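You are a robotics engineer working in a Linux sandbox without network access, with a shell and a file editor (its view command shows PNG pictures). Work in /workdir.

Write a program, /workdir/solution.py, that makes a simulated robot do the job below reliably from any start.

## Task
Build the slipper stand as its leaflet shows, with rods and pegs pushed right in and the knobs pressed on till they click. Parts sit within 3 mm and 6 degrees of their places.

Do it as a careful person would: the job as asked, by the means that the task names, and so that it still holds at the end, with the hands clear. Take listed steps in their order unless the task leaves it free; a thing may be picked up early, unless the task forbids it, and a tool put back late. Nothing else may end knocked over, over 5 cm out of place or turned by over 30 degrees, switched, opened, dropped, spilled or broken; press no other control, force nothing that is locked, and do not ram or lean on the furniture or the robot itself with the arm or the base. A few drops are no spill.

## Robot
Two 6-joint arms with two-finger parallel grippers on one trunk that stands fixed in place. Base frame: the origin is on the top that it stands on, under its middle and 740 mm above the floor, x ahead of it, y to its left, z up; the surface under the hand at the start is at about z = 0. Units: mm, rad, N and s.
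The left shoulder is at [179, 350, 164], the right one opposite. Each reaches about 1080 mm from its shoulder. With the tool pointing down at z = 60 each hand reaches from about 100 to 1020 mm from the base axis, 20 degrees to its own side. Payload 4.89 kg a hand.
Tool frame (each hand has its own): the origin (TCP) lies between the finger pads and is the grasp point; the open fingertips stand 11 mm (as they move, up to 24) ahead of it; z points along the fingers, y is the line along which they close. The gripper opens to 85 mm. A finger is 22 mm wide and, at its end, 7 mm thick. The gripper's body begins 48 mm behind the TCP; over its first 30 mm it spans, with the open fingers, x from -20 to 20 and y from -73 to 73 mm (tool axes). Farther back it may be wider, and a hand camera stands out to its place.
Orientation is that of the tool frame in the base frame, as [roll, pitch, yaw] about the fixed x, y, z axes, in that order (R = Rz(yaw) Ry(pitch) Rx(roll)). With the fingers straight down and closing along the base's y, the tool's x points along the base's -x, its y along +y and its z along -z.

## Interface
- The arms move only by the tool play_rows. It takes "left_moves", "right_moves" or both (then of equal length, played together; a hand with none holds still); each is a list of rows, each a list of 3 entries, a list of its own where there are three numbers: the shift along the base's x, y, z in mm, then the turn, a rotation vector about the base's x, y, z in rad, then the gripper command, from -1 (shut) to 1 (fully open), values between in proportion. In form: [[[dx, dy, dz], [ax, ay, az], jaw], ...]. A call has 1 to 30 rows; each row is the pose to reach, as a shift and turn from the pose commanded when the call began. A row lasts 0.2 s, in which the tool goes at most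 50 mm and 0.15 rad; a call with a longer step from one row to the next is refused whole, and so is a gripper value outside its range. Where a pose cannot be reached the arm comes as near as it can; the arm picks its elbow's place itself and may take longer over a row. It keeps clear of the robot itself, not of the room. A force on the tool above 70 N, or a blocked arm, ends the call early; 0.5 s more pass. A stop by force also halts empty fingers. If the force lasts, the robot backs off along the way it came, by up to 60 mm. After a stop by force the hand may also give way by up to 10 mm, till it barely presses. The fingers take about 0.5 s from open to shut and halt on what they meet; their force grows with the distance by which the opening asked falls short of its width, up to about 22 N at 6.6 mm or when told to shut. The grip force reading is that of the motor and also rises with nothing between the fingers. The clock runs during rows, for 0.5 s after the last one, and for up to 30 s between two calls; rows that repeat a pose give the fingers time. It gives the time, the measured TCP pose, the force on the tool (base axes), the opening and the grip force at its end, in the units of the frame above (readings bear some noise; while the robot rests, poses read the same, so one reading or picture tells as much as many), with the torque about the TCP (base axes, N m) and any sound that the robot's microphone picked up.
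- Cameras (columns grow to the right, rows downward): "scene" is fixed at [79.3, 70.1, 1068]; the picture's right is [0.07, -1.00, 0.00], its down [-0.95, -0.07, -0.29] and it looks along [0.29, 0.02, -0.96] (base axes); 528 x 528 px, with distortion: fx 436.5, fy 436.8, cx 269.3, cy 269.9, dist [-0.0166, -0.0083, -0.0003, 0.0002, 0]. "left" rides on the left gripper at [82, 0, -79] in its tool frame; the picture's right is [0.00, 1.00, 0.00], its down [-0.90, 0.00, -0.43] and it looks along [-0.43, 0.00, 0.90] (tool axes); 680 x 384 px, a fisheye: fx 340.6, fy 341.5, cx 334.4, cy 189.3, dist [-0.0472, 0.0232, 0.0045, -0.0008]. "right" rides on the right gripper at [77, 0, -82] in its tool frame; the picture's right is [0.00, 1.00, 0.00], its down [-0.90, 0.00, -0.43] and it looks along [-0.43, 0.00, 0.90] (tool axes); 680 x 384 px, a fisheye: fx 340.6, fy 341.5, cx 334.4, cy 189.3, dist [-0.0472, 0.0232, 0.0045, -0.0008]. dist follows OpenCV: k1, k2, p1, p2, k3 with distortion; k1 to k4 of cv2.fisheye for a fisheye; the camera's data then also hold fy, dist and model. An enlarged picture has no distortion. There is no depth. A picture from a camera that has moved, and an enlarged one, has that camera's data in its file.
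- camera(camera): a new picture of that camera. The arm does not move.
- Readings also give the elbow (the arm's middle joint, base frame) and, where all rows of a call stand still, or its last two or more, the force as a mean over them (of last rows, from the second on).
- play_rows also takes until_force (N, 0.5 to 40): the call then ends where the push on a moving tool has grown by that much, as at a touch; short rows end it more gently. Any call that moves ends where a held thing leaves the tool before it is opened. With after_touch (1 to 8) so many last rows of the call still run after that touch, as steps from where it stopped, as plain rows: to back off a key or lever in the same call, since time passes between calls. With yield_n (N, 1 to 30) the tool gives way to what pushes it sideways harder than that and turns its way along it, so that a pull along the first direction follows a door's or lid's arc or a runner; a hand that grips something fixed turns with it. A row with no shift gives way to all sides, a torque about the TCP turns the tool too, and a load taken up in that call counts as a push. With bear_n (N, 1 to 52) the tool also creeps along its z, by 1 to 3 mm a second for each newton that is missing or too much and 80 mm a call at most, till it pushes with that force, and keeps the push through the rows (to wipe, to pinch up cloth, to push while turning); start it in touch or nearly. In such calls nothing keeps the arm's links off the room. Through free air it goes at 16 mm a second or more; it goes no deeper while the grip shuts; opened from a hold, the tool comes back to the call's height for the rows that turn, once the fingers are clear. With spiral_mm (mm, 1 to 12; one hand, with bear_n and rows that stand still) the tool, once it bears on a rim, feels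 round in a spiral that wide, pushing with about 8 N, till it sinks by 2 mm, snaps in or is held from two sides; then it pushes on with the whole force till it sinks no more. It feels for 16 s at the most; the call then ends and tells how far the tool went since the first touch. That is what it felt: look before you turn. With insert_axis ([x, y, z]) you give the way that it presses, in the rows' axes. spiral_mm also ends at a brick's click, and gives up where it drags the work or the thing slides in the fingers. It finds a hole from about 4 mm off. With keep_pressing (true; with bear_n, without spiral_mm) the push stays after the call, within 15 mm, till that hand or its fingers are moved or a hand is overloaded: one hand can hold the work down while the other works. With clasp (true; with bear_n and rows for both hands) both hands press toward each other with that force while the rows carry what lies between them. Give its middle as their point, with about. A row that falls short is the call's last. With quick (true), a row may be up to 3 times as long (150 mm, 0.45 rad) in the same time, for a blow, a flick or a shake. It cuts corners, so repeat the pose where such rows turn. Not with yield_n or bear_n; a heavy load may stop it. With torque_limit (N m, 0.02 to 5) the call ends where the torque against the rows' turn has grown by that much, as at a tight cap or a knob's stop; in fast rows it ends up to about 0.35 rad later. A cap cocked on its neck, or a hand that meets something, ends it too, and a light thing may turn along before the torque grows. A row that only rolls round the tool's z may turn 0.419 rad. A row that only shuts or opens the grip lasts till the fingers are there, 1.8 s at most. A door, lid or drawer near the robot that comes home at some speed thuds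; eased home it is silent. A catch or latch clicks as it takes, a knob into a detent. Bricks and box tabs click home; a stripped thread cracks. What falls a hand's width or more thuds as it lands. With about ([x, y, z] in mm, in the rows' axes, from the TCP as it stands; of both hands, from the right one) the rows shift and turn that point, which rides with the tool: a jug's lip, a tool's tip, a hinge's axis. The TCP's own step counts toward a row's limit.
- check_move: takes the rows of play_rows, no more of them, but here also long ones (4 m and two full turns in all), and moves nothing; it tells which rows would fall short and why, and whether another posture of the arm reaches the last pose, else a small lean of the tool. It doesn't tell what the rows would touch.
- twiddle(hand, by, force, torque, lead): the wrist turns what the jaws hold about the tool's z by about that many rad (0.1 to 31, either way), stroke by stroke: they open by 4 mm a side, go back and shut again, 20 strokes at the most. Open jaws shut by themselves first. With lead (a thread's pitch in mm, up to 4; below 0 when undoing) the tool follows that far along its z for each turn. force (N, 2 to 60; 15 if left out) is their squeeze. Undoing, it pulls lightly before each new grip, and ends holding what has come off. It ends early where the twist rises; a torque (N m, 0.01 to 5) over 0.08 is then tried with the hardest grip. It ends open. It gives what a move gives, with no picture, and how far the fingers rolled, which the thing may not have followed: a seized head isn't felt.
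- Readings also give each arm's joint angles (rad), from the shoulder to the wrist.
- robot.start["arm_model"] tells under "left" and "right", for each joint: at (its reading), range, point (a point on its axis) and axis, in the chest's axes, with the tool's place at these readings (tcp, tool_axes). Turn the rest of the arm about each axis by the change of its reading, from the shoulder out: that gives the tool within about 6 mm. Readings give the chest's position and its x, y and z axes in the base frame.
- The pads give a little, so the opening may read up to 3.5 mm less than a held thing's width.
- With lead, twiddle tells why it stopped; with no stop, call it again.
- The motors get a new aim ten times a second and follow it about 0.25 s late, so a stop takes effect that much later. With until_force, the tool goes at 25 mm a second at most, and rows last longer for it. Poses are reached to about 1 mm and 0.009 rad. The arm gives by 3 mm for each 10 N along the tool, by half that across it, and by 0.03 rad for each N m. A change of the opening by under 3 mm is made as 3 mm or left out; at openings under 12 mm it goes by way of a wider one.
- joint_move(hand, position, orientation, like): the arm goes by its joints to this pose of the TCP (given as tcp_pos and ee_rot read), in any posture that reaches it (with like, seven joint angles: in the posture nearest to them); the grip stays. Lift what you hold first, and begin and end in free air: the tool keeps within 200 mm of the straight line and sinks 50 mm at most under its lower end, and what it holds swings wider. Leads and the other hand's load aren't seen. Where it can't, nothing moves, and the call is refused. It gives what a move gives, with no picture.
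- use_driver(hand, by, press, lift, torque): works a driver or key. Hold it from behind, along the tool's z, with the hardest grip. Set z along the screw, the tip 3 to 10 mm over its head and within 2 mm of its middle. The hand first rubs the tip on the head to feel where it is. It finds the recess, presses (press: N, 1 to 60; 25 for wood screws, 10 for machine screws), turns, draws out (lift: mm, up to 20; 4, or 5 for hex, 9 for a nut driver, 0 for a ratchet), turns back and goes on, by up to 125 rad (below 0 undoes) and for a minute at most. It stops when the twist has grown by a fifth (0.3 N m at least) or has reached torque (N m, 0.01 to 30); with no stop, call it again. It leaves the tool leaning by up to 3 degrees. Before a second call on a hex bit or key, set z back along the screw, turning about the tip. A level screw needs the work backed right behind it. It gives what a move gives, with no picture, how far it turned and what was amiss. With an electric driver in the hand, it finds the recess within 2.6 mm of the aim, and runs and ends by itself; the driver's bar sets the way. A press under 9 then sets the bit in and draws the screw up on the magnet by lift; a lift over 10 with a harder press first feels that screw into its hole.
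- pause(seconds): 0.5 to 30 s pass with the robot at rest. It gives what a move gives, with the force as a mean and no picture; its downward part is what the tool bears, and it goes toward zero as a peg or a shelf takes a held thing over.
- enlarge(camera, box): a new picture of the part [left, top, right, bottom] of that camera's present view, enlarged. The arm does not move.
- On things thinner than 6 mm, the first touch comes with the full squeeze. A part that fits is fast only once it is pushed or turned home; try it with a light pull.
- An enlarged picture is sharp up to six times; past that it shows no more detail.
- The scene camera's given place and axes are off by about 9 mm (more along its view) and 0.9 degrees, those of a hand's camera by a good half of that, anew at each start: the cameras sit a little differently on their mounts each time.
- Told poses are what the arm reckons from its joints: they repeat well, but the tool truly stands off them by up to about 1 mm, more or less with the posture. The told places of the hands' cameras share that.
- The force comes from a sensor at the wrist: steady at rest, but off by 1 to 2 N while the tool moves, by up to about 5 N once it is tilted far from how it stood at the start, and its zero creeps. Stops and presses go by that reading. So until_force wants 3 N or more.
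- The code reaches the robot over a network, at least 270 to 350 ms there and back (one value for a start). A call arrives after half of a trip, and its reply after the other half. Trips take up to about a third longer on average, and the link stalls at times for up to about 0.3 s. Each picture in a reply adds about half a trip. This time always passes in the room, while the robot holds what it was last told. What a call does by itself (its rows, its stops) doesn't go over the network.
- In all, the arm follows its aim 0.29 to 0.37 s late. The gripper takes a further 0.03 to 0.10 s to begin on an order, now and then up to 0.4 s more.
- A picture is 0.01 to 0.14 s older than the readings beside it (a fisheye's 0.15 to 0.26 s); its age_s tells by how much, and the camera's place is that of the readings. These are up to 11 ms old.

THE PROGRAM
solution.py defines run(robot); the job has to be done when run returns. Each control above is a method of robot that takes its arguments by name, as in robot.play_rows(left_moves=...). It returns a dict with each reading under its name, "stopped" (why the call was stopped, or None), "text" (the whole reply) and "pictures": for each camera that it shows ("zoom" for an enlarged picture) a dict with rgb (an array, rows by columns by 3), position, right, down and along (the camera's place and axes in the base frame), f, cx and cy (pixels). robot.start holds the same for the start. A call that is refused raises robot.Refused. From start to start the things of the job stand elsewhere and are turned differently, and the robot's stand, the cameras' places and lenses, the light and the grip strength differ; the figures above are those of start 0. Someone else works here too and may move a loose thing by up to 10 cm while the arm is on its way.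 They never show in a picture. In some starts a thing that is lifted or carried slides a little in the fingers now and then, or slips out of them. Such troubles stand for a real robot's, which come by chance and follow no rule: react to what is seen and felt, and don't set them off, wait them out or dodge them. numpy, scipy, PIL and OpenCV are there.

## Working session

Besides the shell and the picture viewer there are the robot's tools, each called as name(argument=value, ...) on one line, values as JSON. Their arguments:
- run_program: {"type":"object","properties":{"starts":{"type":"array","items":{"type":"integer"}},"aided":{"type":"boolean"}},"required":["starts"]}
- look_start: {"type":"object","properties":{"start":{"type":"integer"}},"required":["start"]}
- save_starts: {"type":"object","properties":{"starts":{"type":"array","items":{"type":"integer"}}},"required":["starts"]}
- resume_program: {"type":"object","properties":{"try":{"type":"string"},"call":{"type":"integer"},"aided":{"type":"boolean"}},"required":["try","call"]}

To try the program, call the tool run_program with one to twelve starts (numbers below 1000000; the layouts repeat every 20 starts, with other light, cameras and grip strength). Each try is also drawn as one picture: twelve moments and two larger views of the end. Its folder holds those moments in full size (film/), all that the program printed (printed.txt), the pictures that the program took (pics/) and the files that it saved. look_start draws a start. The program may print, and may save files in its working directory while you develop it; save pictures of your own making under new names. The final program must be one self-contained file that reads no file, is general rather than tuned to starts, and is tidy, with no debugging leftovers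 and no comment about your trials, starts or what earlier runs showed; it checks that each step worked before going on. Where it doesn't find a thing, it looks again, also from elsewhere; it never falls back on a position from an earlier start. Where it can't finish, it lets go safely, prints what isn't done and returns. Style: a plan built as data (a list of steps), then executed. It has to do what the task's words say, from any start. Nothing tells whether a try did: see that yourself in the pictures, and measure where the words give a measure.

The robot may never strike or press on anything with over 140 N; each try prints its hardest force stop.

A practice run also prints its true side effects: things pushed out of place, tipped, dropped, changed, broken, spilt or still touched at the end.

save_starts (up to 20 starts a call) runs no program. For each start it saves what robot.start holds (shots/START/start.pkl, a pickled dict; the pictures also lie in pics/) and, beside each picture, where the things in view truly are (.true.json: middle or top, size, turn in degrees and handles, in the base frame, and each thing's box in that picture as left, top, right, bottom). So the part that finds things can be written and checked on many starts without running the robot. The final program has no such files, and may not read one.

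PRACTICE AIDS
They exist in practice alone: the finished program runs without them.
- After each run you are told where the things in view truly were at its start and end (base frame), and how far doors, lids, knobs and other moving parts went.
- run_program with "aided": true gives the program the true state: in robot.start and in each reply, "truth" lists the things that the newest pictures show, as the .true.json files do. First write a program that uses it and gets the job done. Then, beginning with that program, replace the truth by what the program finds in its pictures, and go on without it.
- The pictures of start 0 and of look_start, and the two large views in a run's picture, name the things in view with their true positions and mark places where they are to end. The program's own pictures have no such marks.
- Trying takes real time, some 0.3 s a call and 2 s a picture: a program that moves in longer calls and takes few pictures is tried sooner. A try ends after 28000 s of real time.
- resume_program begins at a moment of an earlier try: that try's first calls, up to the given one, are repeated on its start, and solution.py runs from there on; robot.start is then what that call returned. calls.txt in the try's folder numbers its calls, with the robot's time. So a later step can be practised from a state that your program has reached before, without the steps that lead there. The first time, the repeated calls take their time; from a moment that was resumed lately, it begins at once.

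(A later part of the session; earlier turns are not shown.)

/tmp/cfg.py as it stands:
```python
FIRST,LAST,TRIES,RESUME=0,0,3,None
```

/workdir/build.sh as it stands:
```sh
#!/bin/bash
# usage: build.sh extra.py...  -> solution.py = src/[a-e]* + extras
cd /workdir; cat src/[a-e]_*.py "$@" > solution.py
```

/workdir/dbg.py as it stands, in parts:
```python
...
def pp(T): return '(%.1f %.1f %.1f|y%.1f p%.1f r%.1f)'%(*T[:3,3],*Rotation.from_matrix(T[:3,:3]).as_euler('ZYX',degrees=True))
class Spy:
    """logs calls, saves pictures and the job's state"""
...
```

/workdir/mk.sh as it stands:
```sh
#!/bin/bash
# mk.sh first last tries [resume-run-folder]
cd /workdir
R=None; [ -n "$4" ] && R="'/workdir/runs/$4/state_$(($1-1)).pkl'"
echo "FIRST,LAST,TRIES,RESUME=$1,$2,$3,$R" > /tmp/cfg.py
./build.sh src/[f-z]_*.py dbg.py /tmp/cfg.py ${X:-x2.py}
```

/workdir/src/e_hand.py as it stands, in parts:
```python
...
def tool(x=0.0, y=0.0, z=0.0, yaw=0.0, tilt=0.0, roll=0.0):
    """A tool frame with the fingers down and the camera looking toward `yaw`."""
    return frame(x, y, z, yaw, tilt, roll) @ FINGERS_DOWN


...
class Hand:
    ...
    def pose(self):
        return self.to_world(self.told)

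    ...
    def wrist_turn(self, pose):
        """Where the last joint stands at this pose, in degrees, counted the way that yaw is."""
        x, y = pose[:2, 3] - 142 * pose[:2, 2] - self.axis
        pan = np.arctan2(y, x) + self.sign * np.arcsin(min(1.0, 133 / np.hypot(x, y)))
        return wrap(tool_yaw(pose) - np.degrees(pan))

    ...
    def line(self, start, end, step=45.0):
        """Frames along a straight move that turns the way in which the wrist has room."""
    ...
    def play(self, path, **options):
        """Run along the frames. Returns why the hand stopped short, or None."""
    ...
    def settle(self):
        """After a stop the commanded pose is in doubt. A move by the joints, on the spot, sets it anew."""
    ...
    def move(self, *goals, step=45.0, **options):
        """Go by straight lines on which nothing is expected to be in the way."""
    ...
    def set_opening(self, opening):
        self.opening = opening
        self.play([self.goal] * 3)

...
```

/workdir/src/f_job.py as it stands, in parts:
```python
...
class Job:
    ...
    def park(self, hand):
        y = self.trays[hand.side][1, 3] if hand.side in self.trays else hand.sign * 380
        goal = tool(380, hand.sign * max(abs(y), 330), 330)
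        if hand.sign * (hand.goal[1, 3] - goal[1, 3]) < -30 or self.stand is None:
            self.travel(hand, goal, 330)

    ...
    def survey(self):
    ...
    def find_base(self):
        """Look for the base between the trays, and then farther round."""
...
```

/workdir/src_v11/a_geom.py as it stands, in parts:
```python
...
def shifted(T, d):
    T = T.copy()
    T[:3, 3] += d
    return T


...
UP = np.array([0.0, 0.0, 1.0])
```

run_program(starts=[16,9,6,15,19,2,14])

```text
start 16: the program ran to its end; ended at 279 s after 152 calls; force stops 0; side effects: none; picture: runs/083_start16/film.png
truly, at the start (base frame, mm): slipper stand base middle [221.0, 122.0, 12.0], turned 84.0 degrees; heel plate middle [361.0, 371.0, 20.0], turned -88.0 degrees; cross rail middle [363.0, -199.0, 20.0], turned -88.0 degrees; slipper sign middle [431.0, -136.0, 22.0], turned -88.0 degrees; side board middle [349.0, 543.0, 86.0], turned -88.0 degrees; brass rod middle [253.0, -206.0, 22.0], turned 2.0 degrees; locking peg middle [237.0, 346.0, 22.0], turned -177.0 degrees; side board middle [352.0, 483.0, 86.0], turned -88.0 degrees; brass rod middle [298.0, -204.0, 22.0], turned 2.0 degrees; locking peg middle [436.0, -276.0, 22.0], turned -169.0 degrees; rod knob middle [231.0, 509.0, 22.0], turned 3.0 degrees; rod knob middle [234.0, 439.0, 22.0], turned 3.0 degrees; board tray middle [319.0, 430.0, 11.0], turned -88.0 degrees; slipper stand leaflet middle [554.0, 124.0, 133.0], turned -88.0 degrees; rod tray middle [345.0, -200.0, 10.0], turned -88.0 degrees
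truly, at the end (base frame, mm): slipper stand base middle [345.0, 124.0, 12.0], turned -86.0 degrees; heel plate middle [361.0, 371.0, 20.0], turned -88.0 degrees; cross rail middle [363.0, -199.0, 20.0], turned -88.0 degrees; slipper sign middle [431.0, -136.0, 22.0], turned -88.0 degrees; side board middle [349.0, 543.0, 86.0], turned -88.0 degrees; brass rod middle [253.0, -206.0, 22.0], turned 2.0 degrees; locking peg middle [237.0, 346.0, 22.0], turned -177.0 degrees; side board middle [352.0, 483.0, 86.0], turned -88.0 degrees; brass rod middle [298.0, -204.0, 22.0], turned 2.0 degrees; locking peg middle [436.0, -276.0, 22.0], turned -169.0 degrees; rod knob middle [231.0, 509.0, 22.0], turned 3.0 degrees; rod knob middle [234.0, 439.0, 22.0], turned 3.0 degrees; slipper stand leaflet middle [554.0, 124.0, 133.0], turned -88.0 degrees; rod tray middle [345.0, -200.0, 10.0], turned -88.0 degrees; board tray middle [319.0, 430.0, 11.0], turned -88.0 degrees

start 9: the program ran to its end; ended at 243 s after 134 calls; force stops 3, the hardest at 70 N; side effects: none; picture: runs/083_start9/film.png
truly, at the start (base frame, mm): slipper stand base middle [225.0, 122.0, 12.0], turned -42.0 degrees; heel plate middle [342.0, 364.0, 20.0], turned -91.0 degrees; cross rail middle [314.0, -206.0, 20.0], turned -91.0 degrees; slipper sign middle [384.0, -147.0, 22.0], turned -91.0 degrees; side board middle [339.0, 536.0, 86.0], turned -91.0 degrees; brass rod middle [203.0, -207.0, 22.0], turned -1.0 degrees; locking peg middle [217.0, 345.0, 22.0], turned 180.0 degrees; side board middle [338.0, 476.0, 86.0], turned -91.0 degrees; brass rod middle [248.0, -207.0, 22.0], turned -1.0 degrees; locking peg middle [383.0, -287.0, 22.0], turned -172.0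 degrees; rod knob middle [220.0, 508.0, 22.0], turned 0.0 degrees; rod knob middle [219.0, 438.0, 22.0], turned 0.0 degrees; slipper stand leaflet middle [521.0, 107.0, 133.0], turned -91.0 degrees; board tray middle [303.0, 424.0, 11.0], turned -91.0 degrees; rod tray middle [296.0, -206.0, 10.0], turned -91.0 degrees
truly, at the end (base frame, mm): slipper stand base middle [313.0, 107.0, 12.0], turned -93.0 degrees; heel plate middle [342.0, 364.0, 20.0], turned -91.0 degrees; cross rail middle [314.0, -206.0, 20.0], turned -91.0 degrees; slipper sign middle [384.0, -147.0, 22.0], turned -91.0 degrees; side board middle [339.0, 536.0, 86.0], turned -91.0 degrees; brass rod middle [203.0, -207.0, 22.0], turned -1.0 degrees; locking peg middle [217.0, 345.0, 22.0], turned 180.0 degrees; side board middle [338.0, 476.0, 86.0], turned -91.0 degrees; brass rod middle [248.0, -207.0, 22.0], turned -1.0 degrees; locking peg middle [383.0, -287.0, 22.0], turned -172.0 degrees; rod knob middle [220.0, 508.0, 22.0], turned 0.0 degrees; rod knob middle [219.0, 438.0, 22.0], turned 0.0 degrees; slipper stand leaflet middle [521.0, 107.0, 133.0], turned -91.0 degrees; rod tray middle [296.0, -206.0, 10.0], turned -91.0 degrees; board tray middle [303.0, 424.0, 11.0], turned -91.0 degrees

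start 6: the program ran to its end; ended at 209 s after 116 calls; force stops 0; side effects: none; picture: runs/083_start6/film.png
truly, at the start (base frame, mm): slipper stand base middle [220.0, 102.0, 12.0], turned 12.0 degrees; heel plate middle [402.0, 344.0, 20.0], turned -92.0 degrees; cross rail middle [355.0, -225.0, 20.0], turned -92.0 degrees; slipper sign middle [427.0, -168.0, 22.0], turned -92.0 degrees; side board middle [404.0, 516.0, 86.0], turned -93.0 degrees; brass rod middle [244.0, -222.0, 22.0], turned -2.0 degrees; locking peg middle [276.0, 329.0, 22.0], turned 178.0 degrees; side board middle [401.0, 456.0, 86.0], turned -92.0 degrees; brass rod middle [289.0, -224.0, 22.0], turned -2.0 degrees; locking peg middle [421.0, -307.0, 22.0], turned -174.0 degrees; rod knob middle [284.0, 492.0, 22.0], turned -2.0 degrees; rod knob middle [281.0, 422.0, 22.0], turned -2.0 degrees; rod tray middle [337.0, -224.0, 10.0], turned -92.0 degrees; slipper stand leaflet middle [572.0, 81.0, 133.0], turned -92.0 degrees; board tray middle [364.0, 406.0, 11.0], turned -93.0 degrees
truly, at the end (base frame, mm): slipper stand base middle [364.0, 83.0, 12.0], turned -94.0 degrees; heel plate middle [402.0, 344.0, 20.0], turned -92.0 degrees; cross rail middle [355.0, -225.0, 20.0], turned -92.0 degrees; slipper sign middle [427.0, -168.0, 22.0], turned -92.0 degrees; side board middle [404.0, 516.0, 86.0], turned -93.0 degrees; brass rod middle [244.0, -222.0, 22.0], turned -2.0 degrees; locking peg middle [276.0, 329.0, 22.0], turned 178.0 degrees; side board middle [401.0, 456.0, 86.0], turned -92.0 degrees; brass rod middle [289.0, -224.0, 22.0], turned -2.0 degrees; locking peg middle [421.0, -307.0, 22.0], turned -174.0 degrees; rod knob middle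 [284.0, 492.0, 22.0], turned -2.0 degrees; rod knob middle [281.0, 422.0, 22.0], turned -2.0 degrees; slipper stand leaflet middle [572.0, 81.0, 133.0], turned -92.0 degrees; rod tray middle [337.0, -224.0, 10.0], turned -92.0 degrees; board tray middle [364.0, 406.0, 11.0], turned -93.0 degrees

start 15: the program ran to its end; ended at 198 s after 106 calls; force stops 0; side effects: none; picture: runs/083_start15/film.png
truly, at the start (base frame, mm): slipper stand base middle [257.0, 113.0, 12.0], turned -99.0 degrees; heel plate middle [392.0, 375.0, 20.0], turned -92.0 degrees; cross rail middle [353.0, -195.0, 20.0], turned -92.0 degrees; slipper sign middle [425.0, -137.0, 22.0], turned -92.0 degrees; side board middle [392.0, 547.0, 86.0], turned -92.0 degrees; brass rod middle [243.0, -194.0, 22.0], turned -2.0 degrees; locking peg middle [266.0, 358.0, 22.0], turned 179.0 degrees; side board middle [390.0, 487.0, 86.0], turned -92.0 degrees; brass rod middle [288.0, -195.0, 22.0], turned -2.0 degrees; locking peg middle [421.0, -277.0, 22.0], turned -173.0 degrees; rod knob middle [272.0, 521.0, 22.0], turned -1.0 degrees; rod knob middle [270.0, 451.0, 22.0], turned -1.0 degrees; slipper stand leaflet middle [566.0, 114.0, 133.0], turned -92.0 degrees; rod tray middle [335.0, -194.0, 10.0], turned -92.0 degrees; board tray middle [353.0, 436.0, 11.0], turned -92.0 degrees
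truly, at the end (base frame, mm): slipper stand base middle [350.0, 117.0, 12.0], turned -91.0 degrees; heel plate middle [392.0, 375.0, 20.0], turned -92.0 degrees; cross rail middle [353.0, -195.0, 20.0], turned -92.0 degrees; slipper sign middle [425.0, -137.0, 22.0], turned -92.0 degrees; side board middle [392.0, 547.0, 86.0], turned -92.0 degrees; brass rod middle [243.0, -194.0, 22.0], turned -2.0 degrees; locking peg middle [266.0, 358.0, 22.0], turned 179.0 degrees; side board middle [390.0, 487.0, 86.0], turned -92.0 degrees; brass rod middle [288.0, -195.0, 22.0], turned -2.0 degrees; locking peg middle [421.0, -277.0, 22.0], turned -173.0 degrees; rod knob middle [272.0, 521.0, 22.0], turned -1.0 degrees; rod knob middle [270.0, 451.0, 22.0], turned -1.0 degrees; slipper stand leaflet middle [566.0, 114.0, 133.0], turned -92.0 degrees; rod tray middle [335.0, -194.0, 10.0], turned -92.0 degrees; board tray middle [353.0, 436.0, 11.0], turned -92.0 degrees

start 19: the program ran to its end; ended at 205 s after 118 calls; force stops 0; side effects: none; picture: runs/083_start19/film.png
truly, at the start (base frame, mm): slipper stand base middle [278.0, 151.0, 12.0], turned 149.0 degrees; heel plate middle [370.0, 377.0, 20.0], turned -91.0 degrees; cross rail middle [334.0, -192.0, 20.0], turned -91.0 degrees; slipper sign middle [405.0, -134.0, 22.0], turned -91.0 degrees; side board middle [369.0, 549.0, 86.0], turned -91.0 degrees; brass rod middle [223.0, -192.0, 22.0], turned -1.0 degrees; side board middle [367.0, 489.0, 86.0], turned -91.0 degrees; brass rod middle [268.0, -193.0, 22.0], turned -1.0 degrees; locking peg middle [402.0, -274.0, 22.0], turned -173.0 degrees; rod knob middle [249.0, 523.0, 22.0], turned -1.0 degrees; rod knob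 middle [247.0, 453.0, 22.0], turned -1.0 degrees; board tray middle [331.0, 438.0, 11.0], turned -91.0 degrees; slipper stand leaflet middle [545.0, 118.0, 133.0], turned -91.0 degrees; rod tray middle [316.0, -192.0, 10.0], turned -91.0 degrees
truly, at the end (base frame, mm): slipper stand base middle [331.0, 121.0, 12.0], turned -92.0 degrees; heel plate middle [370.0, 377.0, 20.0], turned -91.0 degrees; cross rail middle [334.0, -192.0, 20.0], turned -91.0 degrees; slipper sign middle [405.0, -134.0, 22.0], turned -91.0 degrees; side board middle [369.0, 549.0, 86.0], turned -91.0 degrees; brass rod middle [223.0, -192.0, 22.0], turned -1.0 degrees; locking peg middle [244.0, 360.0, 22.0], turned 179.0 degrees; side board middle [367.0, 489.0, 86.0], turned -91.0 degrees; brass rod middle [268.0, -193.0, 22.0], turned -1.0 degrees; locking peg middle [402.0, -274.0, 22.0], turned -173.0 degrees; rod knob middle [249.0, 523.0, 22.0], turned -1.0 degrees; rod knob middle [247.0, 453.0, 22.0], turned -1.0 degrees; slipper stand leaflet middle [545.0, 118.0, 133.0], turned -91.0 degrees; rod tray middle [316.0, -192.0, 10.0], turned -91.0 degrees; board tray middle [331.0, 438.0, 11.0], turned -91.0 degrees

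start 2: the program ran to its end; ended at 215 s after 118 calls; force stops 0; side effects: none; picture: runs/083_start2/film.png
truly, at the start (base frame, mm): slipper stand base middle [200.0, 41.0, 12.0], turned 100.0 degrees; heel plate middle [459.0, 282.0, 20.0], turned -97.0 degrees; cross rail middle [371.0, -282.0, 20.0], turned -97.0 degrees; slipper sign middle [448.0, -230.0, 22.0], turned -97.0 degrees; side board middle [473.0, 453.0, 86.0], turned -97.0 degrees; brass rod middle [261.0, -272.0, 22.0], turned -7.0 degrees; locking peg middle [332.0, 276.0, 22.0], turned 174.0 degrees; side board middle [466.0, 393.0, 86.0], turned -97.0 degrees; brass rod middle [306.0, -277.0, 22.0], turned -7.0 degrees; locking peg middle [432.0, -370.0, 22.0], turned -178.0 degrees; rod knob middle [352.0, 438.0, 22.0], turned -6.0 degrees; rod knob middle [344.0, 368.0, 22.0], turned -6.0 degrees; slipper stand leaflet middle [610.0, 8.0, 133.0], turned -97.0 degrees; rod tray middle [353.0, -280.0, 10.0], turned -97.0 degrees; board tray middle [426.0, 346.0, 11.0], turned -97.0 degrees
truly, at the end (base frame, mm): slipper stand base middle [395.0, 35.0, 12.0], turned -97.0 degrees; heel plate middle [459.0, 282.0, 20.0], turned -97.0 degrees; cross rail middle [371.0, -282.0, 20.0], turned -97.0 degrees; slipper sign middle [448.0, -230.0, 22.0], turned -97.0 degrees; side board middle [473.0, 453.0, 86.0], turned -97.0 degrees; brass rod middle [261.0, -272.0, 22.0], turned -7.0 degrees; locking peg middle [332.0, 276.0, 22.0], turned 174.0 degrees; side board middle [466.0, 393.0, 86.0], turned -97.0 degrees; brass rod middle [306.0, -277.0, 22.0], turned -7.0 degrees; locking peg middle [432.0, -370.0, 22.0], turned -178.0 degrees; rod knob middle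 [352.0, 438.0, 22.0], turned -6.0 degrees; rod knob middle [344.0, 368.0, 22.0], turned -6.0 degrees; slipper stand leaflet middle [610.0, 8.0, 133.0], turned -97.0 degrees; rod tray middle [353.0, -280.0, 10.0], turned -97.0 degrees; board tray middle [426.0, 346.0, 11.0], turned -97.0 degrees

start 14: the program ran to its end; ended at 177 s after 100 calls; force stops 0; side effects: none; picture: runs/083_start14/film.png
truly, at the start (base frame, mm): slipper stand base middle [186.0, -14.0, 12.0], turned -102.0 degrees; heel plate middle [313.0, 254.0, 20.0], turned -90.0 degrees; cross rail middle [319.0, -295.0, 19.0], turned 90.0 degrees; slipper sign middle [361.0, -256.0, 22.0], turned -90.0 degrees; side board middle [307.0, 427.0, 86.0], turned -90.0 degrees; brass rod middle [180.0, -318.0, 22.0], turned 0.0 degrees; locking peg middle [188.0, 234.0, 22.0], turned -179.0 degrees; side board middle [307.0, 366.0, 86.0], turned -90.0 degrees; brass rod middle [225.0, -318.0, 22.0], turned 0.0 degrees; locking peg middle [361.0, -396.0, 22.0], turned -172.0 degrees; rod knob middle [188.0, 397.0, 22.0], turned 0.0 degrees; rod knob middle [188.0, 327.0, 22.0], turned 0.0 degrees; slipper stand leaflet middle [495.0, 0.0, 133.0], turned -90.0 degrees; rod tray middle [273.0, -316.0, 10.0], turned -90.0 degrees
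truly, at the end (base frame, mm): slipper stand base middle [287.0, 1.0, 12.0], turned -84.0 degrees; heel plate middle [313.0, 254.0, 20.0], turned -90.0 degrees; cross rail middle [319.0, -295.0, 19.0], turned 90.0 degrees; slipper sign middle [361.0, -256.0, 22.0], turned -90.0 degrees; side board middle [307.0, 427.0, 86.0], turned -90.0 degrees; brass rod middle [180.0, -318.0, 22.0], turned 0.0 degrees; locking peg middle [188.0, 234.0, 22.0], turned -179.0 degrees; side board middle [307.0, 366.0, 86.0], turned -90.0 degrees; brass rod middle [225.0, -318.0, 22.0], turned 0.0 degrees; locking peg middle [361.0, -396.0, 22.0], turned -172.0 degrees; rod knob middle [188.0, 397.0, 22.0], turned 0.0 degrees; rod knob middle [188.0, 327.0, 22.0], turned 0.0 degrees; slipper stand leaflet middle [495.0, 0.0, 133.0], turned -90.0 degrees; rod tray middle [273.0, -316.0, 10.0], turned -90.0 degrees; board tray middle [272.0, 315.0, 11.0], turned -90.0 degrees
```

```bash
cd /workdir; for d in runs/083*; do echo == $d; grep -E "RES|TROUBLE|^\[|^draw|basegrip|^cal|^label|Trace|limit" $d/printed.txt | cut -c1-200; done
```

```text
== runs/083_start14
draw (247.7 -27.5 44.3|y-101.4 p0.0 r-180.0) [-31. -16.   0.] 3
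RES put at (147.0 -28.0 0.0|y-101.4 p0.0 r0.0) for (150, -30)
draw (213.7 -41.5 44.3|y-101.4 p0.0 r-180.0) [132.  30.   0.] 2
cal right [4.1  1.65 9.53] [-0.02 -0.48  0.26 -0.15 -0.05] [ 275.34   -3.85 -100.8 ] 0.12537646355705026
label 0.43544674
basegrip 3 3 (96.3 0.0 42.7|y-90.0 p0.0 r180.0)
label 0.43509173
cal left [-2.29  3.06  4.55] [ 0.   -0.31  0.02  0.09  0.01] [287.36   2.12 -83.77] 0.12131996052942981
RES ['(147.0 -28.0 0.0|y-101.4 p0.0 r0.0)']
== runs/083_start15
draw (320.4 100.4 44.3|y82.1 p0.0 r180.0) [-83.01  55.21   0.  ] 4
RES put at (171.0 157.8 0.0|y-96.2 p0.0 r0.0) for (170, 165)
draw (238.6 150.5 44.3|y83.8 p0.0 r180.0) [179.99 -40.92   0.  ] 4
TROUBLE the base does not slide
cal right [ 4.83  1.37 -1.91] [-0.23 -0.11  0.53  0.02  0.06] [294.92 136.08 -96.52] 0.14647374958147874
label 0.4142294
basegrip 3 3 (96.3 0.0 42.7|y-90.0 p0.0 r180.0)
label 0.43854833
cal left [ 2.71 -0.62  5.42] [-0.44 -0.11  0.23  0.19 -0.05] [350.12 116.73 -90.59] 0.10523797684488155
RES ['(171.0 157.8 0.0|y-96.2 p0.0 r0.0)', '0:base does not slide']
== runs/083_start16
draw (288.7 124.5 44.3|y83.8 p0.0 r180.0) [-61.08  43.14   0.  ] 4
RES put at (163.1 171.9 0.0|y-96.2 p0.0 r0.0) for (160, 175)
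draw (230.7 164.5 44.3|y83.8 p0.0 r180.0) [171.92 -48.86   0.  ] 4
TROUBLE the base does not slide
draw (258.7 162.5 44.3|y83.8 p0.0 r180.0) [143.92 -46.86   0.  ] 4
TROUBLE the base does not slide
cal right [-2.74  2.24 -8.16] [ 0.13 -0.63 -0.43 -0.09 -0.1 ] [261.59 137.23 -96.28] 0.11574774304313287
label 0.029301643
basegrip 12 12 (96.3 0.0 42.7|y-90.0 p0.0 r180.0)
label 0.4521079
cal left [-2.84 -6.8  -6.6 ] [-0.22 -0.06  0.21 -0.07  0.13] [343.79 122.65 -86.4 ] 0.15777735402712875
RES ['(163.1 171.9 0.0|y-96.2 p0.0 r0.0)', '0:base does not slide', '0:base does not slide']
== runs/083_start19
draw (309.6 212.5 44.3|y148.4 p0.0 r180.0) [-79.02  20.43   0.  ] 3
RES put at (200.0 172.6 0.0|y-29.8 p0.0 r0.0) for (195, 175)
draw (166.2 111.6 44.3|y150.2 p0.0 r180.0) [ 93.99 -48.79   0.  ] 2
cal right [ 0.51 -4.31  3.97] [-0.68 -0.21 -0.01 -0.02 -0.1 ] [289.91 122.92 -28.59] 0.12045791854164407
label -0.013963699
basegrip 9 9 (-96.3 0.0 42.7|y90.0 p0.0 r-180.0)
label 0.455189
cal left [ 2.37 -6.39  2.85] [-0.15  0.2  -0.24 -0.22  0.01] [331.03 120.66 -91.71] 0.12784813022939037
RES ['(200.0 172.6 0.0|y-29.8 p0.0 r0.0)']
== runs/083_start2
draw (260.6 55.1 44.3|y99.5 p0.0 r180.0) [-33.51 -13.83   0.  ] 3
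RES put at (157.5 29.8 0.0|y-80.5 p0.0 r0.0) for (160, 30)
draw (224.9 41.0 44.3|y97.8 p0.0 r180.0) [227.49   4.17   0.  ] 2
cal right [-1.63  5.82  0.09] [-0.02  0.06 -0.23  0.02 -0.07] [382.81  35.16 -82.47] 0.0956284575829042
label -0.032960653
basegrip 12 12 (-96.3 0.0 42.7|y90.0 p0.0 r-180.0)
label 0.40309238
cal left [0.39 0.59 1.5 ] [-0.28 -0.5  -0.04 -0.09  0.08] [395.8   34.49 -97.55] 0.12488017291190004
RES ['(157.5 29.8 0.0|y-80.5 p0.0 r0.0)']
== runs/083_start6
draw (239.5 24.7 44.3|y-167.8 p0.0 r-180.0) [-50.08  58.86   0.  ] 4
draw (239.5 26.7 44.3|y-167.8 p0.0 r-180.0) [-50.08  56.86   0.  ] 4
RES put at (225.1 91.1 0.0|y-167.8 p0.0 r0.0) for (175, 150)
cal right [ 2.94  0.04 -9.36] [ 0.13  1.06  0.07 -0.1  -0.07] [ 220.21  102.05 -168.13] 0.14803777752130082
label 0.0074415207
basegrip 9 9 (96.3 0.0 42.7|y-90.0 p0.0 r180.0)
label 0.47130895
cal left [ 1.13 -0.36 -1.91] [ 0.01  0.24  0.37 -0.46 -0.01] [362.95  83.23 -93.73] 0.1427309857293712
RES ['the base is not between the fingers', 'the base is not between the fingers', '(225.1 91.1 0.0|y-167.8 p0.0 r0.0)']
== runs/083_start9
draw (270.6 168.3 44.3|y137.9 p0.0 r180.0) [-55.01  32.21   0.  ] 3
RES put at (171.0 143.8 0.0|y-40.3 p0.0 r0.0) for (170, 150)
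draw (215.0 195.6 44.3|y139.7 p0.0 r180.0) [ 98.   -36.39   0.  ] 2
   #42 l n8 {'until_force': 25} [238.0, 187.4, 42.4] F [1.9, 1.1, -0.5] M [-0.23, -0.05, 0.07] w 14.0 stops so far: 1, the hardest at 70 N / stopped in row 2 (left hand): the force on the tool passed 
   #44 l n7 {'until_force': 25} [244.0, 185.4, 42.3] F [2.3, 0.3, 0.7] M [0.04, 0.14, 0.12] w 14.0 stops so far: 2, the hardest at 70 N / stopped in row 2 (left hand): the force on the tool passed its
TROUBLE the base does not slide
draw (238.6 186.3 44.3|y137.9 p0.0 r180.0) [ 76.   -28.39   0.  ] 3
   #69 l n6 {'until_force': 25} [290.3, 167.9, 42.4] F [0.6, 1.3, 0.2] M [0.03, 0.1, -0.01] w 14.0 stops so far: 3, the hardest at 70 N / stopped in row 5 (left hand): the force on the tool passed its
TROUBLE the base does not slide
cal right [-0.42 -1.28  5.24] [-0.11  0.29  0.4   0.02 -0.09] [241.21 120.02 -42.89] 0.11967422509397933
label 0.43251753
basegrip 6 6 (96.3 0.0 42.7|y-90.0 p0.0 r180.0)
label 0.45279503
cal left [ 4.04 -0.56  5.04] [ 0.2   0.21 -0.59 -0.06 -0.12] [313.31 107.52 -93.46] 0.12605708931536805
RES ['(171.0 143.8 0.0|y-40.3 p0.0 r0.0)', '0:base does not slide', '0:base does not slide']
```

```bash
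cd /workdir; grep -v '^ *$' runs/083_start6/printed.txt | sed -n '/^draw/,$p' | cut -c1-170 | head -8;  for s in 9 16 2; do echo; grep -v '^ *$' runs/083_start$s/printed.txt | sed -n '/RES put/,$p' | sed -n '/^draw/,$p' | cut -c1-170 | head -14; done
```

```text
draw (239.5 24.7 44.3|y-167.8 p0.0 r-180.0) [-50.08  58.86   0.  ] 4
   #17 l n10  [238.6, 24.2, 174.2] F [-0.1, 0.3, 0.0] M [-0.06, 0.0, 0.01] w 46.4 
   #18 l n3  [239.6, 24.8, 54.2] F [0.0, -0.3, 0.2] M [0.02, 0.01, 0.03] w 46.4 
   #19 l n4 {'until_force': 6} [239.6, 24.6, 44.3] F [0.0, -0.1, 0.4] M [-0.01, 0.0, 0.03] w 46.4 
   #20 l n3  [239.6, 24.5, 45.4] F [-0.4, 0.3, 4.0] M [0.01, 0.01, 0.02] w 0.0 
   #23 l n3  [240.2, 23.8, 46.6] F [-0.8, -0.7, 7.9] M [0.04, -0.05, 0.0] w 8.1 
   #24 l n9 {'until_force': 15} [239.2, 24.5, 94.1] F [-0.3, -0.4, -0.2] M [0.02, -0.06, 0.01] w 8.1 
   #25 l n20 {'until_force': 15} [239.1, 25.3, 212.1] F [0.0, -0.2, -0.4] M [0.01, 0.01, -0.01] w 8.1 

draw (215.0 195.6 44.3|y139.7 p0.0 r180.0) [ 98.   -36.39   0.  ] 2
   #34 l n8  [214.1, 195.9, 174.4] F [0.6, 0.5, -0.3] M [-0.08, 0.09, 0.01] w 46.5 
   #35 l n3  [215.0, 195.5, 54.6] F [0.7, 0.2, 0.1] M [-0.03, 0.08, 0.0] w 46.5 
   #36 l n4 {'until_force': 6} [215.4, 195.9, 44.5] F [1.1, -0.2, -0.5] M [0.03, 0.16, -0.01] w 46.5 
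   #37 l n3  [216.4, 196.9, 44.8] F [3.1, 4.0, 1.4] M [-0.01, -0.01, -0.09] w 14.0 
   #38 l n9 {'until_force': 25} [222.6, 193.5, 44.1] F [6.4, -2.2, 0.0] M [0.05, 0.14, 0.23] w 14.0 stopped in row 2 (left hand): TOUCH
settle False [ 0.22  0.6  -0.21]
   #40 l n9 {'until_force': 25} [228.5, 191.1, 43.2] F [5.6, -0.7, -0.2] M [-0.2, -0.25, 0.16] w 14.0 stopped in row 2 (left hand): TOUCH
settle False [-0.05 -0.14 -0.91]
   #42 l n8 {'until_force': 25} [238.0, 187.4, 42.4] F [1.9, 1.1, -0.5] M [-0.23, -0.05, 0.07] w 14.0 stops so far: 1, the hardest at 70 N / stopped in row 2 (left hand):
settle False [-0.03 -0.11 -0.93]
   #44 l n7 {'until_force': 25} [244.0, 185.4, 42.3] F [2.3, 0.3, 0.7] M [0.04, 0.14, 0.12] w 14.0 stops so far: 2, the hardest at 70 N / stopped in row 2 (left hand): th
settle False [ 0.09  0.22 -0.25]
base, label to the front: the base does not slide

draw (230.7 164.5 44.3|y83.8 p0.0 r180.0) [171.92 -48.86   0.  ] 4
   #37 l n12  [230.2, 164.0, 173.9] F [0.1, 0.2, 0.3] M [-0.02, 0.03, -0.02] w 46.5 
   #38 l n3  [230.4, 164.6, 54.3] F [-0.1, -0.5, 0.7] M [0.06, -0.02, 0.0] w 46.5 
   #39 l n4 {'until_force': 6} [230.4, 164.3, 44.0] F [-0.1, 0.0, 0.2] M [0.0, -0.01, 0.0] w 46.5 
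   #40 l n3  [230.0, 164.0, 43.9] F [-1.9, -2.0, 0.3] M [-0.02, 0.01, 0.24] w 14.5 
   #41 l n15 {'until_force': 25} [235.7, 163.7, 43.2] F [5.8, -1.6, 0.1] M [0.17, -0.1, -0.02] w 14.0 stopped in row 2 (left hand): TOUCH
settle False [ 0.16  0.55 -1.11]
   #43 l n15 {'until_force': 25} [251.3, 159.3, 42.6] F [6.2, -1.6, -0.3] M [0.08, 0.04, 0.03] w 14.0 stopped in row 3 (left hand): TOUCH
settle False [ 0.03  0.08 -0.7 ]
   #45 l n14 {'until_force': 25} [253.7, 159.1, 42.5] F [7.1, -0.2, -0.1] M [-0.06, -0.02, 0.02] w 14.0 stopped in row 2 (left hand): TOUCH
settle False [ 0.13  0.45 -0.13]
   #47 l n13 {'until_force': 25} [257.6, 158.4, 42.5] F [7.8, -1.5, 0.0] M [0.08, 0.05, 0.08] w 14.0 stopped in row 2 (left hand): TOUCH
settle False [ 0.12  0.4  -0.05]
base, label to the front: the base does not slide

draw (224.9 41.0 44.3|y97.8 p0.0 r180.0) [227.49   4.17   0.  ] 2
   #37 l n11  [224.3, 41.1, 173.7] F [0.0, -0.3, 0.5] M [0.04, 0.02, 0.01] w 46.4 
   #38 l n3  [225.3, 41.1, 54.6] F [0.1, -0.3, 0.3] M [0.04, 0.02, 0.0] w 46.4 
   #39 l n4 {'until_force': 6} [225.3, 40.9, 43.7] F [-0.5, -0.2, -0.2] M [0.04, -0.06, 0.0] w 46.4 
   #40 l n3  [227.0, 41.1, 44.5] F [6.2, 0.7, 0.9] M [0.05, -0.09, 0.4] w 14.3 
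   #41 l n19 {'until_force': 25} [449.6, 45.0, 43.4] F [-10.8, 1.2, 3.8] M [-0.08, 0.16, -0.15] w 14.0 
settle True [-2.77 -0.21 -0.91]
   #43 l n3  [450.2, 45.0, 43.5] F [0.0, -0.1, -0.2] M [0.01, 0.0, -0.01] w 30.0 
   #44 l n2  [449.3, 44.7, 103.1] F [-0.2, 0.0, -0.2] M [0.0, -0.03, -0.03] w 30.0 
   #45 l n17  [379.6, 350.1, 330.0] F [0.4, 0.1, 0.1] M [0.01, 0.07, 0.0] w 85.3 
   #46 r n9  [393.3, 43.7, 421.8] F [0.3, 0.0, -0.3] M [-0.02, 0.05, 0.02] w 85.3 
   #49 r n13  [456.9, 39.0, 231.6] F [-0.4, 0.3, 0.2] M [-0.03, -0.06, 0.02] w 85.3 
   fit001 BASE (383.8 41.0 -2.1|y-82.7 p0.1 r0.2) 0.98
   fit002 BASE (383.8 40.9 -2.2|y-82.6 p0.0 r0.2) 0.98
```

```bash
cd /workdir; cat > x18.py <<'EOF'
def run(robot):
    job=Job(Spy(robot))
    job.survey()
    job.stand=job.find_base(); job.park(job.right)
    h=job.left
    for z,jaw in ((44.3,0),(45.5,0),(44.3,19),(44.3,12)):
        grips=[job.stand@tool(0,y,z,yaw) for y in (68,-68) for yaw in (0,180)]
        grip=max(grips,key=lambda T:T[0,3]-abs(h.wrist_turn(T))/10)
        h.opening=46
        h.move(shifted(grip,130*UP),grip)
        h.set_opening(jaw)
        res=[]
        for way in ((70,-20,0),(0,0,0),(70,-20,0),(0,0,0)):
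            goal=shifted(grip,np.array(way,float)); n=0
            for _ in range(6):
                c=h.play(h.line(h.goal,goal,12),until_force=25); h.settle()
                if not c: break
                n+=1
            res.append((n,round(h.pose[2,3],1)))
        h.set_opening(30); h.move(shifted(h.goal,60*UP)); job.park(h)
        was=job.stand
        job.stand=job.find_base(); job.park(job.right)
        print('RES',z,jaw,res,pp(was),pp(job.stand))
    print(' '*2600)
EOF
X=x18.py ./mk.sh 0 0 3
```

```text
(no output)
```

run_program(starts=[16,15])

```text
start 16: the program ran to its end; ended at 215 s after 86 calls; force stops 0; side effects: none; picture: runs/084_start16/film.png
truly, at the start (base frame, mm): slipper stand base middle [221.0, 122.0, 12.0], turned 84.0 degrees; heel plate middle [361.0, 371.0, 20.0], turned -88.0 degrees; cross rail middle [363.0, -199.0, 20.0], turned -88.0 degrees; slipper sign middle [431.0, -136.0, 22.0], turned -88.0 degrees; side board middle [349.0, 543.0, 86.0], turned -88.0 degrees; brass rod middle [253.0, -206.0, 22.0], turned 2.0 degrees; locking peg middle [237.0, 346.0, 22.0], turned -177.0 degrees; side board middle [352.0, 483.0, 86.0], turned -88.0 degrees; brass rod middle [298.0, -204.0, 22.0], turned 2.0 degrees; locking peg middle [436.0, -276.0, 22.0], turned -169.0 degrees; rod knob middle [231.0, 509.0, 22.0], turned 3.0 degrees; rod knob middle [234.0, 439.0, 22.0], turned 3.0 degrees; board tray middle [319.0, 430.0, 11.0], turned -88.0 degrees; slipper stand leaflet middle [554.0, 124.0, 133.0], turned -88.0 degrees; rod tray middle [345.0, -200.0, 10.0], turned -88.0 degrees
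truly, at the end (base frame, mm): slipper stand base middle [237.0, 122.0, 12.0], turned 88.0 degrees; heel plate middle [361.0, 371.0, 20.0], turned -88.0 degrees; cross rail middle [363.0, -199.0, 20.0], turned -88.0 degrees; slipper sign middle [431.0, -136.0, 22.0], turned -88.0 degrees; side board middle [349.0, 543.0, 86.0], turned -88.0 degrees; brass rod middle [253.0, -206.0, 22.0], turned 2.0 degrees; locking peg middle [237.0, 346.0, 22.0], turned -177.0 degrees; side board middle [352.0, 483.0, 86.0], turned -88.0 degrees; brass rod middle [298.0, -204.0, 22.0], turned 2.0 degrees; locking peg middle [436.0, -276.0, 22.0], turned -169.0 degrees; rod knob middle [231.0, 509.0, 22.0], turned 3.0 degrees; rod knob middle [234.0, 439.0, 22.0], turned 3.0 degrees; board tray middle [319.0, 430.0, 11.0], turned -88.0 degrees; rod tray middle [345.0, -200.0, 10.0], turned -88.0 degrees; slipper stand leaflet middle [554.0, 124.0, 133.0], turned -88.0 degrees

start 15: the program ran to its end; ended at 211 s after 82 calls; force stops 0; side effects: none; picture: runs/084_start15/film.png
truly, at the start (base frame, mm): slipper stand base middle [257.0, 113.0, 12.0], turned -99.0 degrees; heel plate middle [392.0, 375.0, 20.0], turned -92.0 degrees; cross rail middle [353.0, -195.0, 20.0], turned -92.0 degrees; slipper sign middle [425.0, -137.0, 22.0], turned -92.0 degrees; side board middle [392.0, 547.0, 86.0], turned -92.0 degrees; brass rod middle [243.0, -194.0, 22.0], turned -2.0 degrees; locking peg middle [266.0, 358.0, 22.0], turned 179.0 degrees; side board middle [390.0, 487.0, 86.0], turned -92.0 degrees; brass rod middle [288.0, -195.0, 22.0], turned -2.0 degrees; locking peg middle [421.0, -277.0, 22.0], turned -173.0 degrees; rod knob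 middle [272.0, 521.0, 22.0], turned -1.0 degrees; rod knob middle [270.0, 451.0, 22.0], turned -1.0 degrees; slipper stand leaflet middle [566.0, 114.0, 133.0], turned -92.0 degrees; rod tray middle [335.0, -194.0, 10.0], turned -92.0 degrees; board tray middle [353.0, 436.0, 11.0], turned -92.0 degrees
truly, at the end (base frame, mm): slipper stand base middle [260.0, 115.0, 12.0], turned -98.0 degrees; heel plate middle [392.0, 375.0, 20.0], turned -92.0 degrees; cross rail middle [353.0, -195.0, 20.0], turned -92.0 degrees; slipper sign middle [425.0, -137.0, 22.0], turned -92.0 degrees; side board middle [392.0, 547.0, 86.0], turned -92.0 degrees; brass rod middle [243.0, -194.0, 22.0], turned -2.0 degrees; locking peg middle [266.0, 358.0, 22.0], turned 179.0 degrees; side board middle [390.0, 487.0, 86.0], turned -92.0 degrees; brass rod middle [288.0, -195.0, 22.0], turned -2.0 degrees; locking peg middle [421.0, -277.0, 22.0], turned -173.0 degrees; rod knob middle [272.0, 521.0, 22.0], turned -1.0 degrees; rod knob middle [270.0, 451.0, 22.0], turned -1.0 degrees; board tray middle [353.0, 436.0, 11.0], turned -92.0 degrees; rod tray middle [335.0, -194.0, 10.0], turned -92.0 degrees; slipper stand leaflet middle [566.0, 114.0, 133.0], turned -92.0 degrees
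```

```bash
cd /workdir; grep -h RES runs/084*/printed.txt | sed 's/np.float64//g'; grep -v '^ *$' runs/084_start16/printed.txt | sed -n 8,60p | grep -vE ' r n| l n1[78] |settle' | cut -c1-180
```

```text
RES 44.3 0 [(1, (43.4)), (0, (43.9)), (1, (43.3)), (0, (43.4))] (255.0 107.8 0.0|y-97.9 p0.0 r0.0) (255.0 107.8 0.0|y-97.9 p0.0 r0.0)
RES 45.5 0 [(3, (44.1)), (0, (44.5)), (0, (44.0)), (0, (44.2))] (255.0 107.8 0.0|y-97.9 p0.0 r0.0) (253.0 111.8 0.0|y-97.9 p0.0 r0.0)
RES 44.3 19 [(0, (43.5)), (0, (45.8)), (0, (43.4)), (0, (45.2))] (253.0 111.8 0.0|y-97.9 p0.0 r0.0) (257.0 107.8 0.0|y-97.9 p0.0 r0.0)
RES 44.3 12 [(0, (43.1)), (0, (44.0)), (0, (42.7)), (0, (43.7))] (257.0 107.8 0.0|y-97.9 p0.0 r0.0) (257.0 111.8 0.0|y-97.9 p0.0 r0.0)
RES 44.3 0 [(0, (42.8)), (0, (43.6)), (2, (42.7)), (0, (43.3))] (223.1 132.9 0.0|y-96.2 p0.0 r0.0) (227.1 134.9 0.0|y-96.2 p0.0 r0.0)
RES 45.5 0 [(0, (43.7)), (0, (45.2)), (2, (43.7)), (0, (44.4))] (227.1 134.9 0.0|y-96.2 p0.0 r0.0) (229.1 134.9 0.0|y-96.2 p0.0 r0.0)
RES 44.3 19 [(0, (43.7)), (0, (44.9)), (0, (43.6)), (0, (45.3))] (229.1 134.9 0.0|y-96.2 p0.0 r0.0) (235.1 130.9 0.0|y-92.7 p0.0 r0.0)
RES 44.3 12 [(2, (42.8)), (0, (43.1)), (1, (42.5)), (0, (43.3))] (235.1 130.9 0.0|y-92.7 p0.0 r0.0) (237.1 132.9 0.0|y-92.7 p0.0 r0.0)
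   #13 l n15  [290.1, 125.2, 44.5] F [0.2, -0.9, 0.0] M [0.13, 0.03, 0.0] w 46.5 
   #14 l n3  [289.5, 125.7, 44.1] F [-3.4, -0.1, 0.4] M [0.04, 0.15, 0.08] w 14.0 
   #15 l n7 {'until_force': 25} [359.1, 106.3, 42.8] F [-5.0, 1.9, 0.1] M [0.05, 0.07, -0.3] w 14.0 
   #17 l n6 {'until_force': 25} [292.0, 125.5, 43.6] F [5.3, -2.1, 0.2] M [0.0, -0.03, 0.18] w 14.0 
   #18 l n7 {'until_force': 25} [312.4, 119.7, 42.6] F [4.6, -1.0, 0.0] M [0.06, -0.08, 0.12] w 14.0 stopped in row 4 (left hand): TOUCH
   #20 l n5 {'until_force': 25} [315.5, 119.1, 42.6] F [7.4, -1.4, -0.1] M [0.01, 0.01, -0.01] w 14.0 stopped in row 2 (left hand): TOUCH
   #22 l n4 {'until_force': 25} [359.1, 106.0, 42.7] F [-4.7, 1.2, 0.2] M [-0.02, 0.04, -0.13] w 14.0 
   #24 l n6 {'until_force': 25} [292.6, 125.5, 43.3] F [4.8, 0.3, 0.3] M [-0.03, -0.03, 0.19] w 14.0 
   #26 l n3  [292.6, 125.4, 43.3] F [0.6, -0.2, -0.1] M [0.03, 0.07, -0.03] w 30.0 
   #27 l n2  [292.7, 125.6, 103.1] F [0.2, -0.5, -0.2] M [0.06, 0.02, -0.02] w 30.0 
RES 44.3 0 [(0, np.float64(42.8)), (0, np.float64(43.6)), (2, np.float64(42.7)), (0, np.float64(43.3))] (223.1 132.9 0.0|y-96.2 p0.0 r0.0) (227.1 134.9 0.0|y-96.2 p0.0 r0.0)
   #32 l n15  [294.0, 126.8, 45.6] F [0.3, 0.1, 0.0] M [-0.02, 0.04, -0.01] w 46.0 
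   #33 l n3  [293.3, 127.1, 45.1] F [-3.2, -0.8, 0.0] M [-0.01, 0.12, 0.1] w 14.0 
   #34 l n7 {'until_force': 25} [362.4, 108.4, 43.7] F [-5.9, 1.8, -0.1] M [0.05, 0.05, -0.16] w 14.0 
   #36 l n6 {'until_force': 25} [297.0, 127.1, 45.2] F [6.3, -2.0, -0.1] M [-0.07, -0.19, 0.21] w 14.0 
   #38 l n6 {'until_force': 25} [305.3, 124.7, 45.1] F [7.2, 0.0, 0.2] M [0.07, -0.03, 0.0] w 14.0 stopped in row 2 (left hand): TOUCH
   #40 l n6 {'until_force': 25} [327.4, 118.4, 44.3] F [4.7, -1.5, 0.1] M [0.03, -0.12, 0.08] w 14.0 stopped in row 4 (left hand): TOUCH
   #42 l n4 {'until_force': 25} [362.5, 108.1, 43.7] F [-4.3, 1.3, -0.2] M [0.02, 0.04, -0.31] w 14.0 
   #44 l n6 {'until_force': 25} [296.2, 127.6, 44.4] F [5.4, -1.9, 0.0] M [-0.01, 0.0, 0.15] w 14.0 
   #45 l n3  [296.1, 127.7, 44.4] F [0.5, -0.8, -0.3] M [0.11, 0.05, 0.0] w 30.0 
   #46 l n2  [294.5, 127.4, 106.2] F [0.2, -0.4, -0.2] M [0.07, 0.03, -0.02] w 30.0 
RES 45.5 0 [(0, np.float64(43.7)), (0, np.float64(45.2)), (2, np.float64(43.7)), (0, np.float64(44.4))] (227.1 134.9 0.0|y-96.2 p0.0 r0.0) (229.1 134.9 0.0|y-96.2 p0.0 r0.0)
   #51 l n15  [296.2, 127.1, 44.2] F [0.3, 0.0, 0.0] M [0.0, 0.04, -0.02] w 46.0 
   #52 l n3  [296.6, 127.5, 44.2] F [-0.1, -0.3, -0.1] M [0.05, -0.01, -0.01] w 18.8 
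   #53 l n7 {'until_force': 25} [363.9, 108.0, 43.7] F [-7.7, 2.0, -0.1] M [-0.01, 0.15, -0.09] w 20.8 
   #55 l n6 {'until_force': 25} [299.8, 126.9, 44.9] F [8.7, -0.7, 0.4] M [0.04, -0.08, 0.09] w 20.8 
   #57 l n6 {'until_force': 25} [364.0, 108.2, 43.6] F [-7.1, 1.7, 1.3] M [-0.02, 0.18, -0.08] w 20.5 
   #59 l n6 {'until_force': 25} [299.3, 127.4, 45.1] F [7.9, -0.5, 0.3] M [0.03, -0.09, 0.08] w 21.2 
   #61 l n3  [299.3, 127.0, 45.0] F [0.6, -0.1, -0.4] M [0.04, 0.08, 0.01] w 30.0 
   #62 l n2  [299.2, 127.5, 105.3] F [0.1, 0.0, 0.1] M [0.0, 0.02, -0.01] w 30.0 
```

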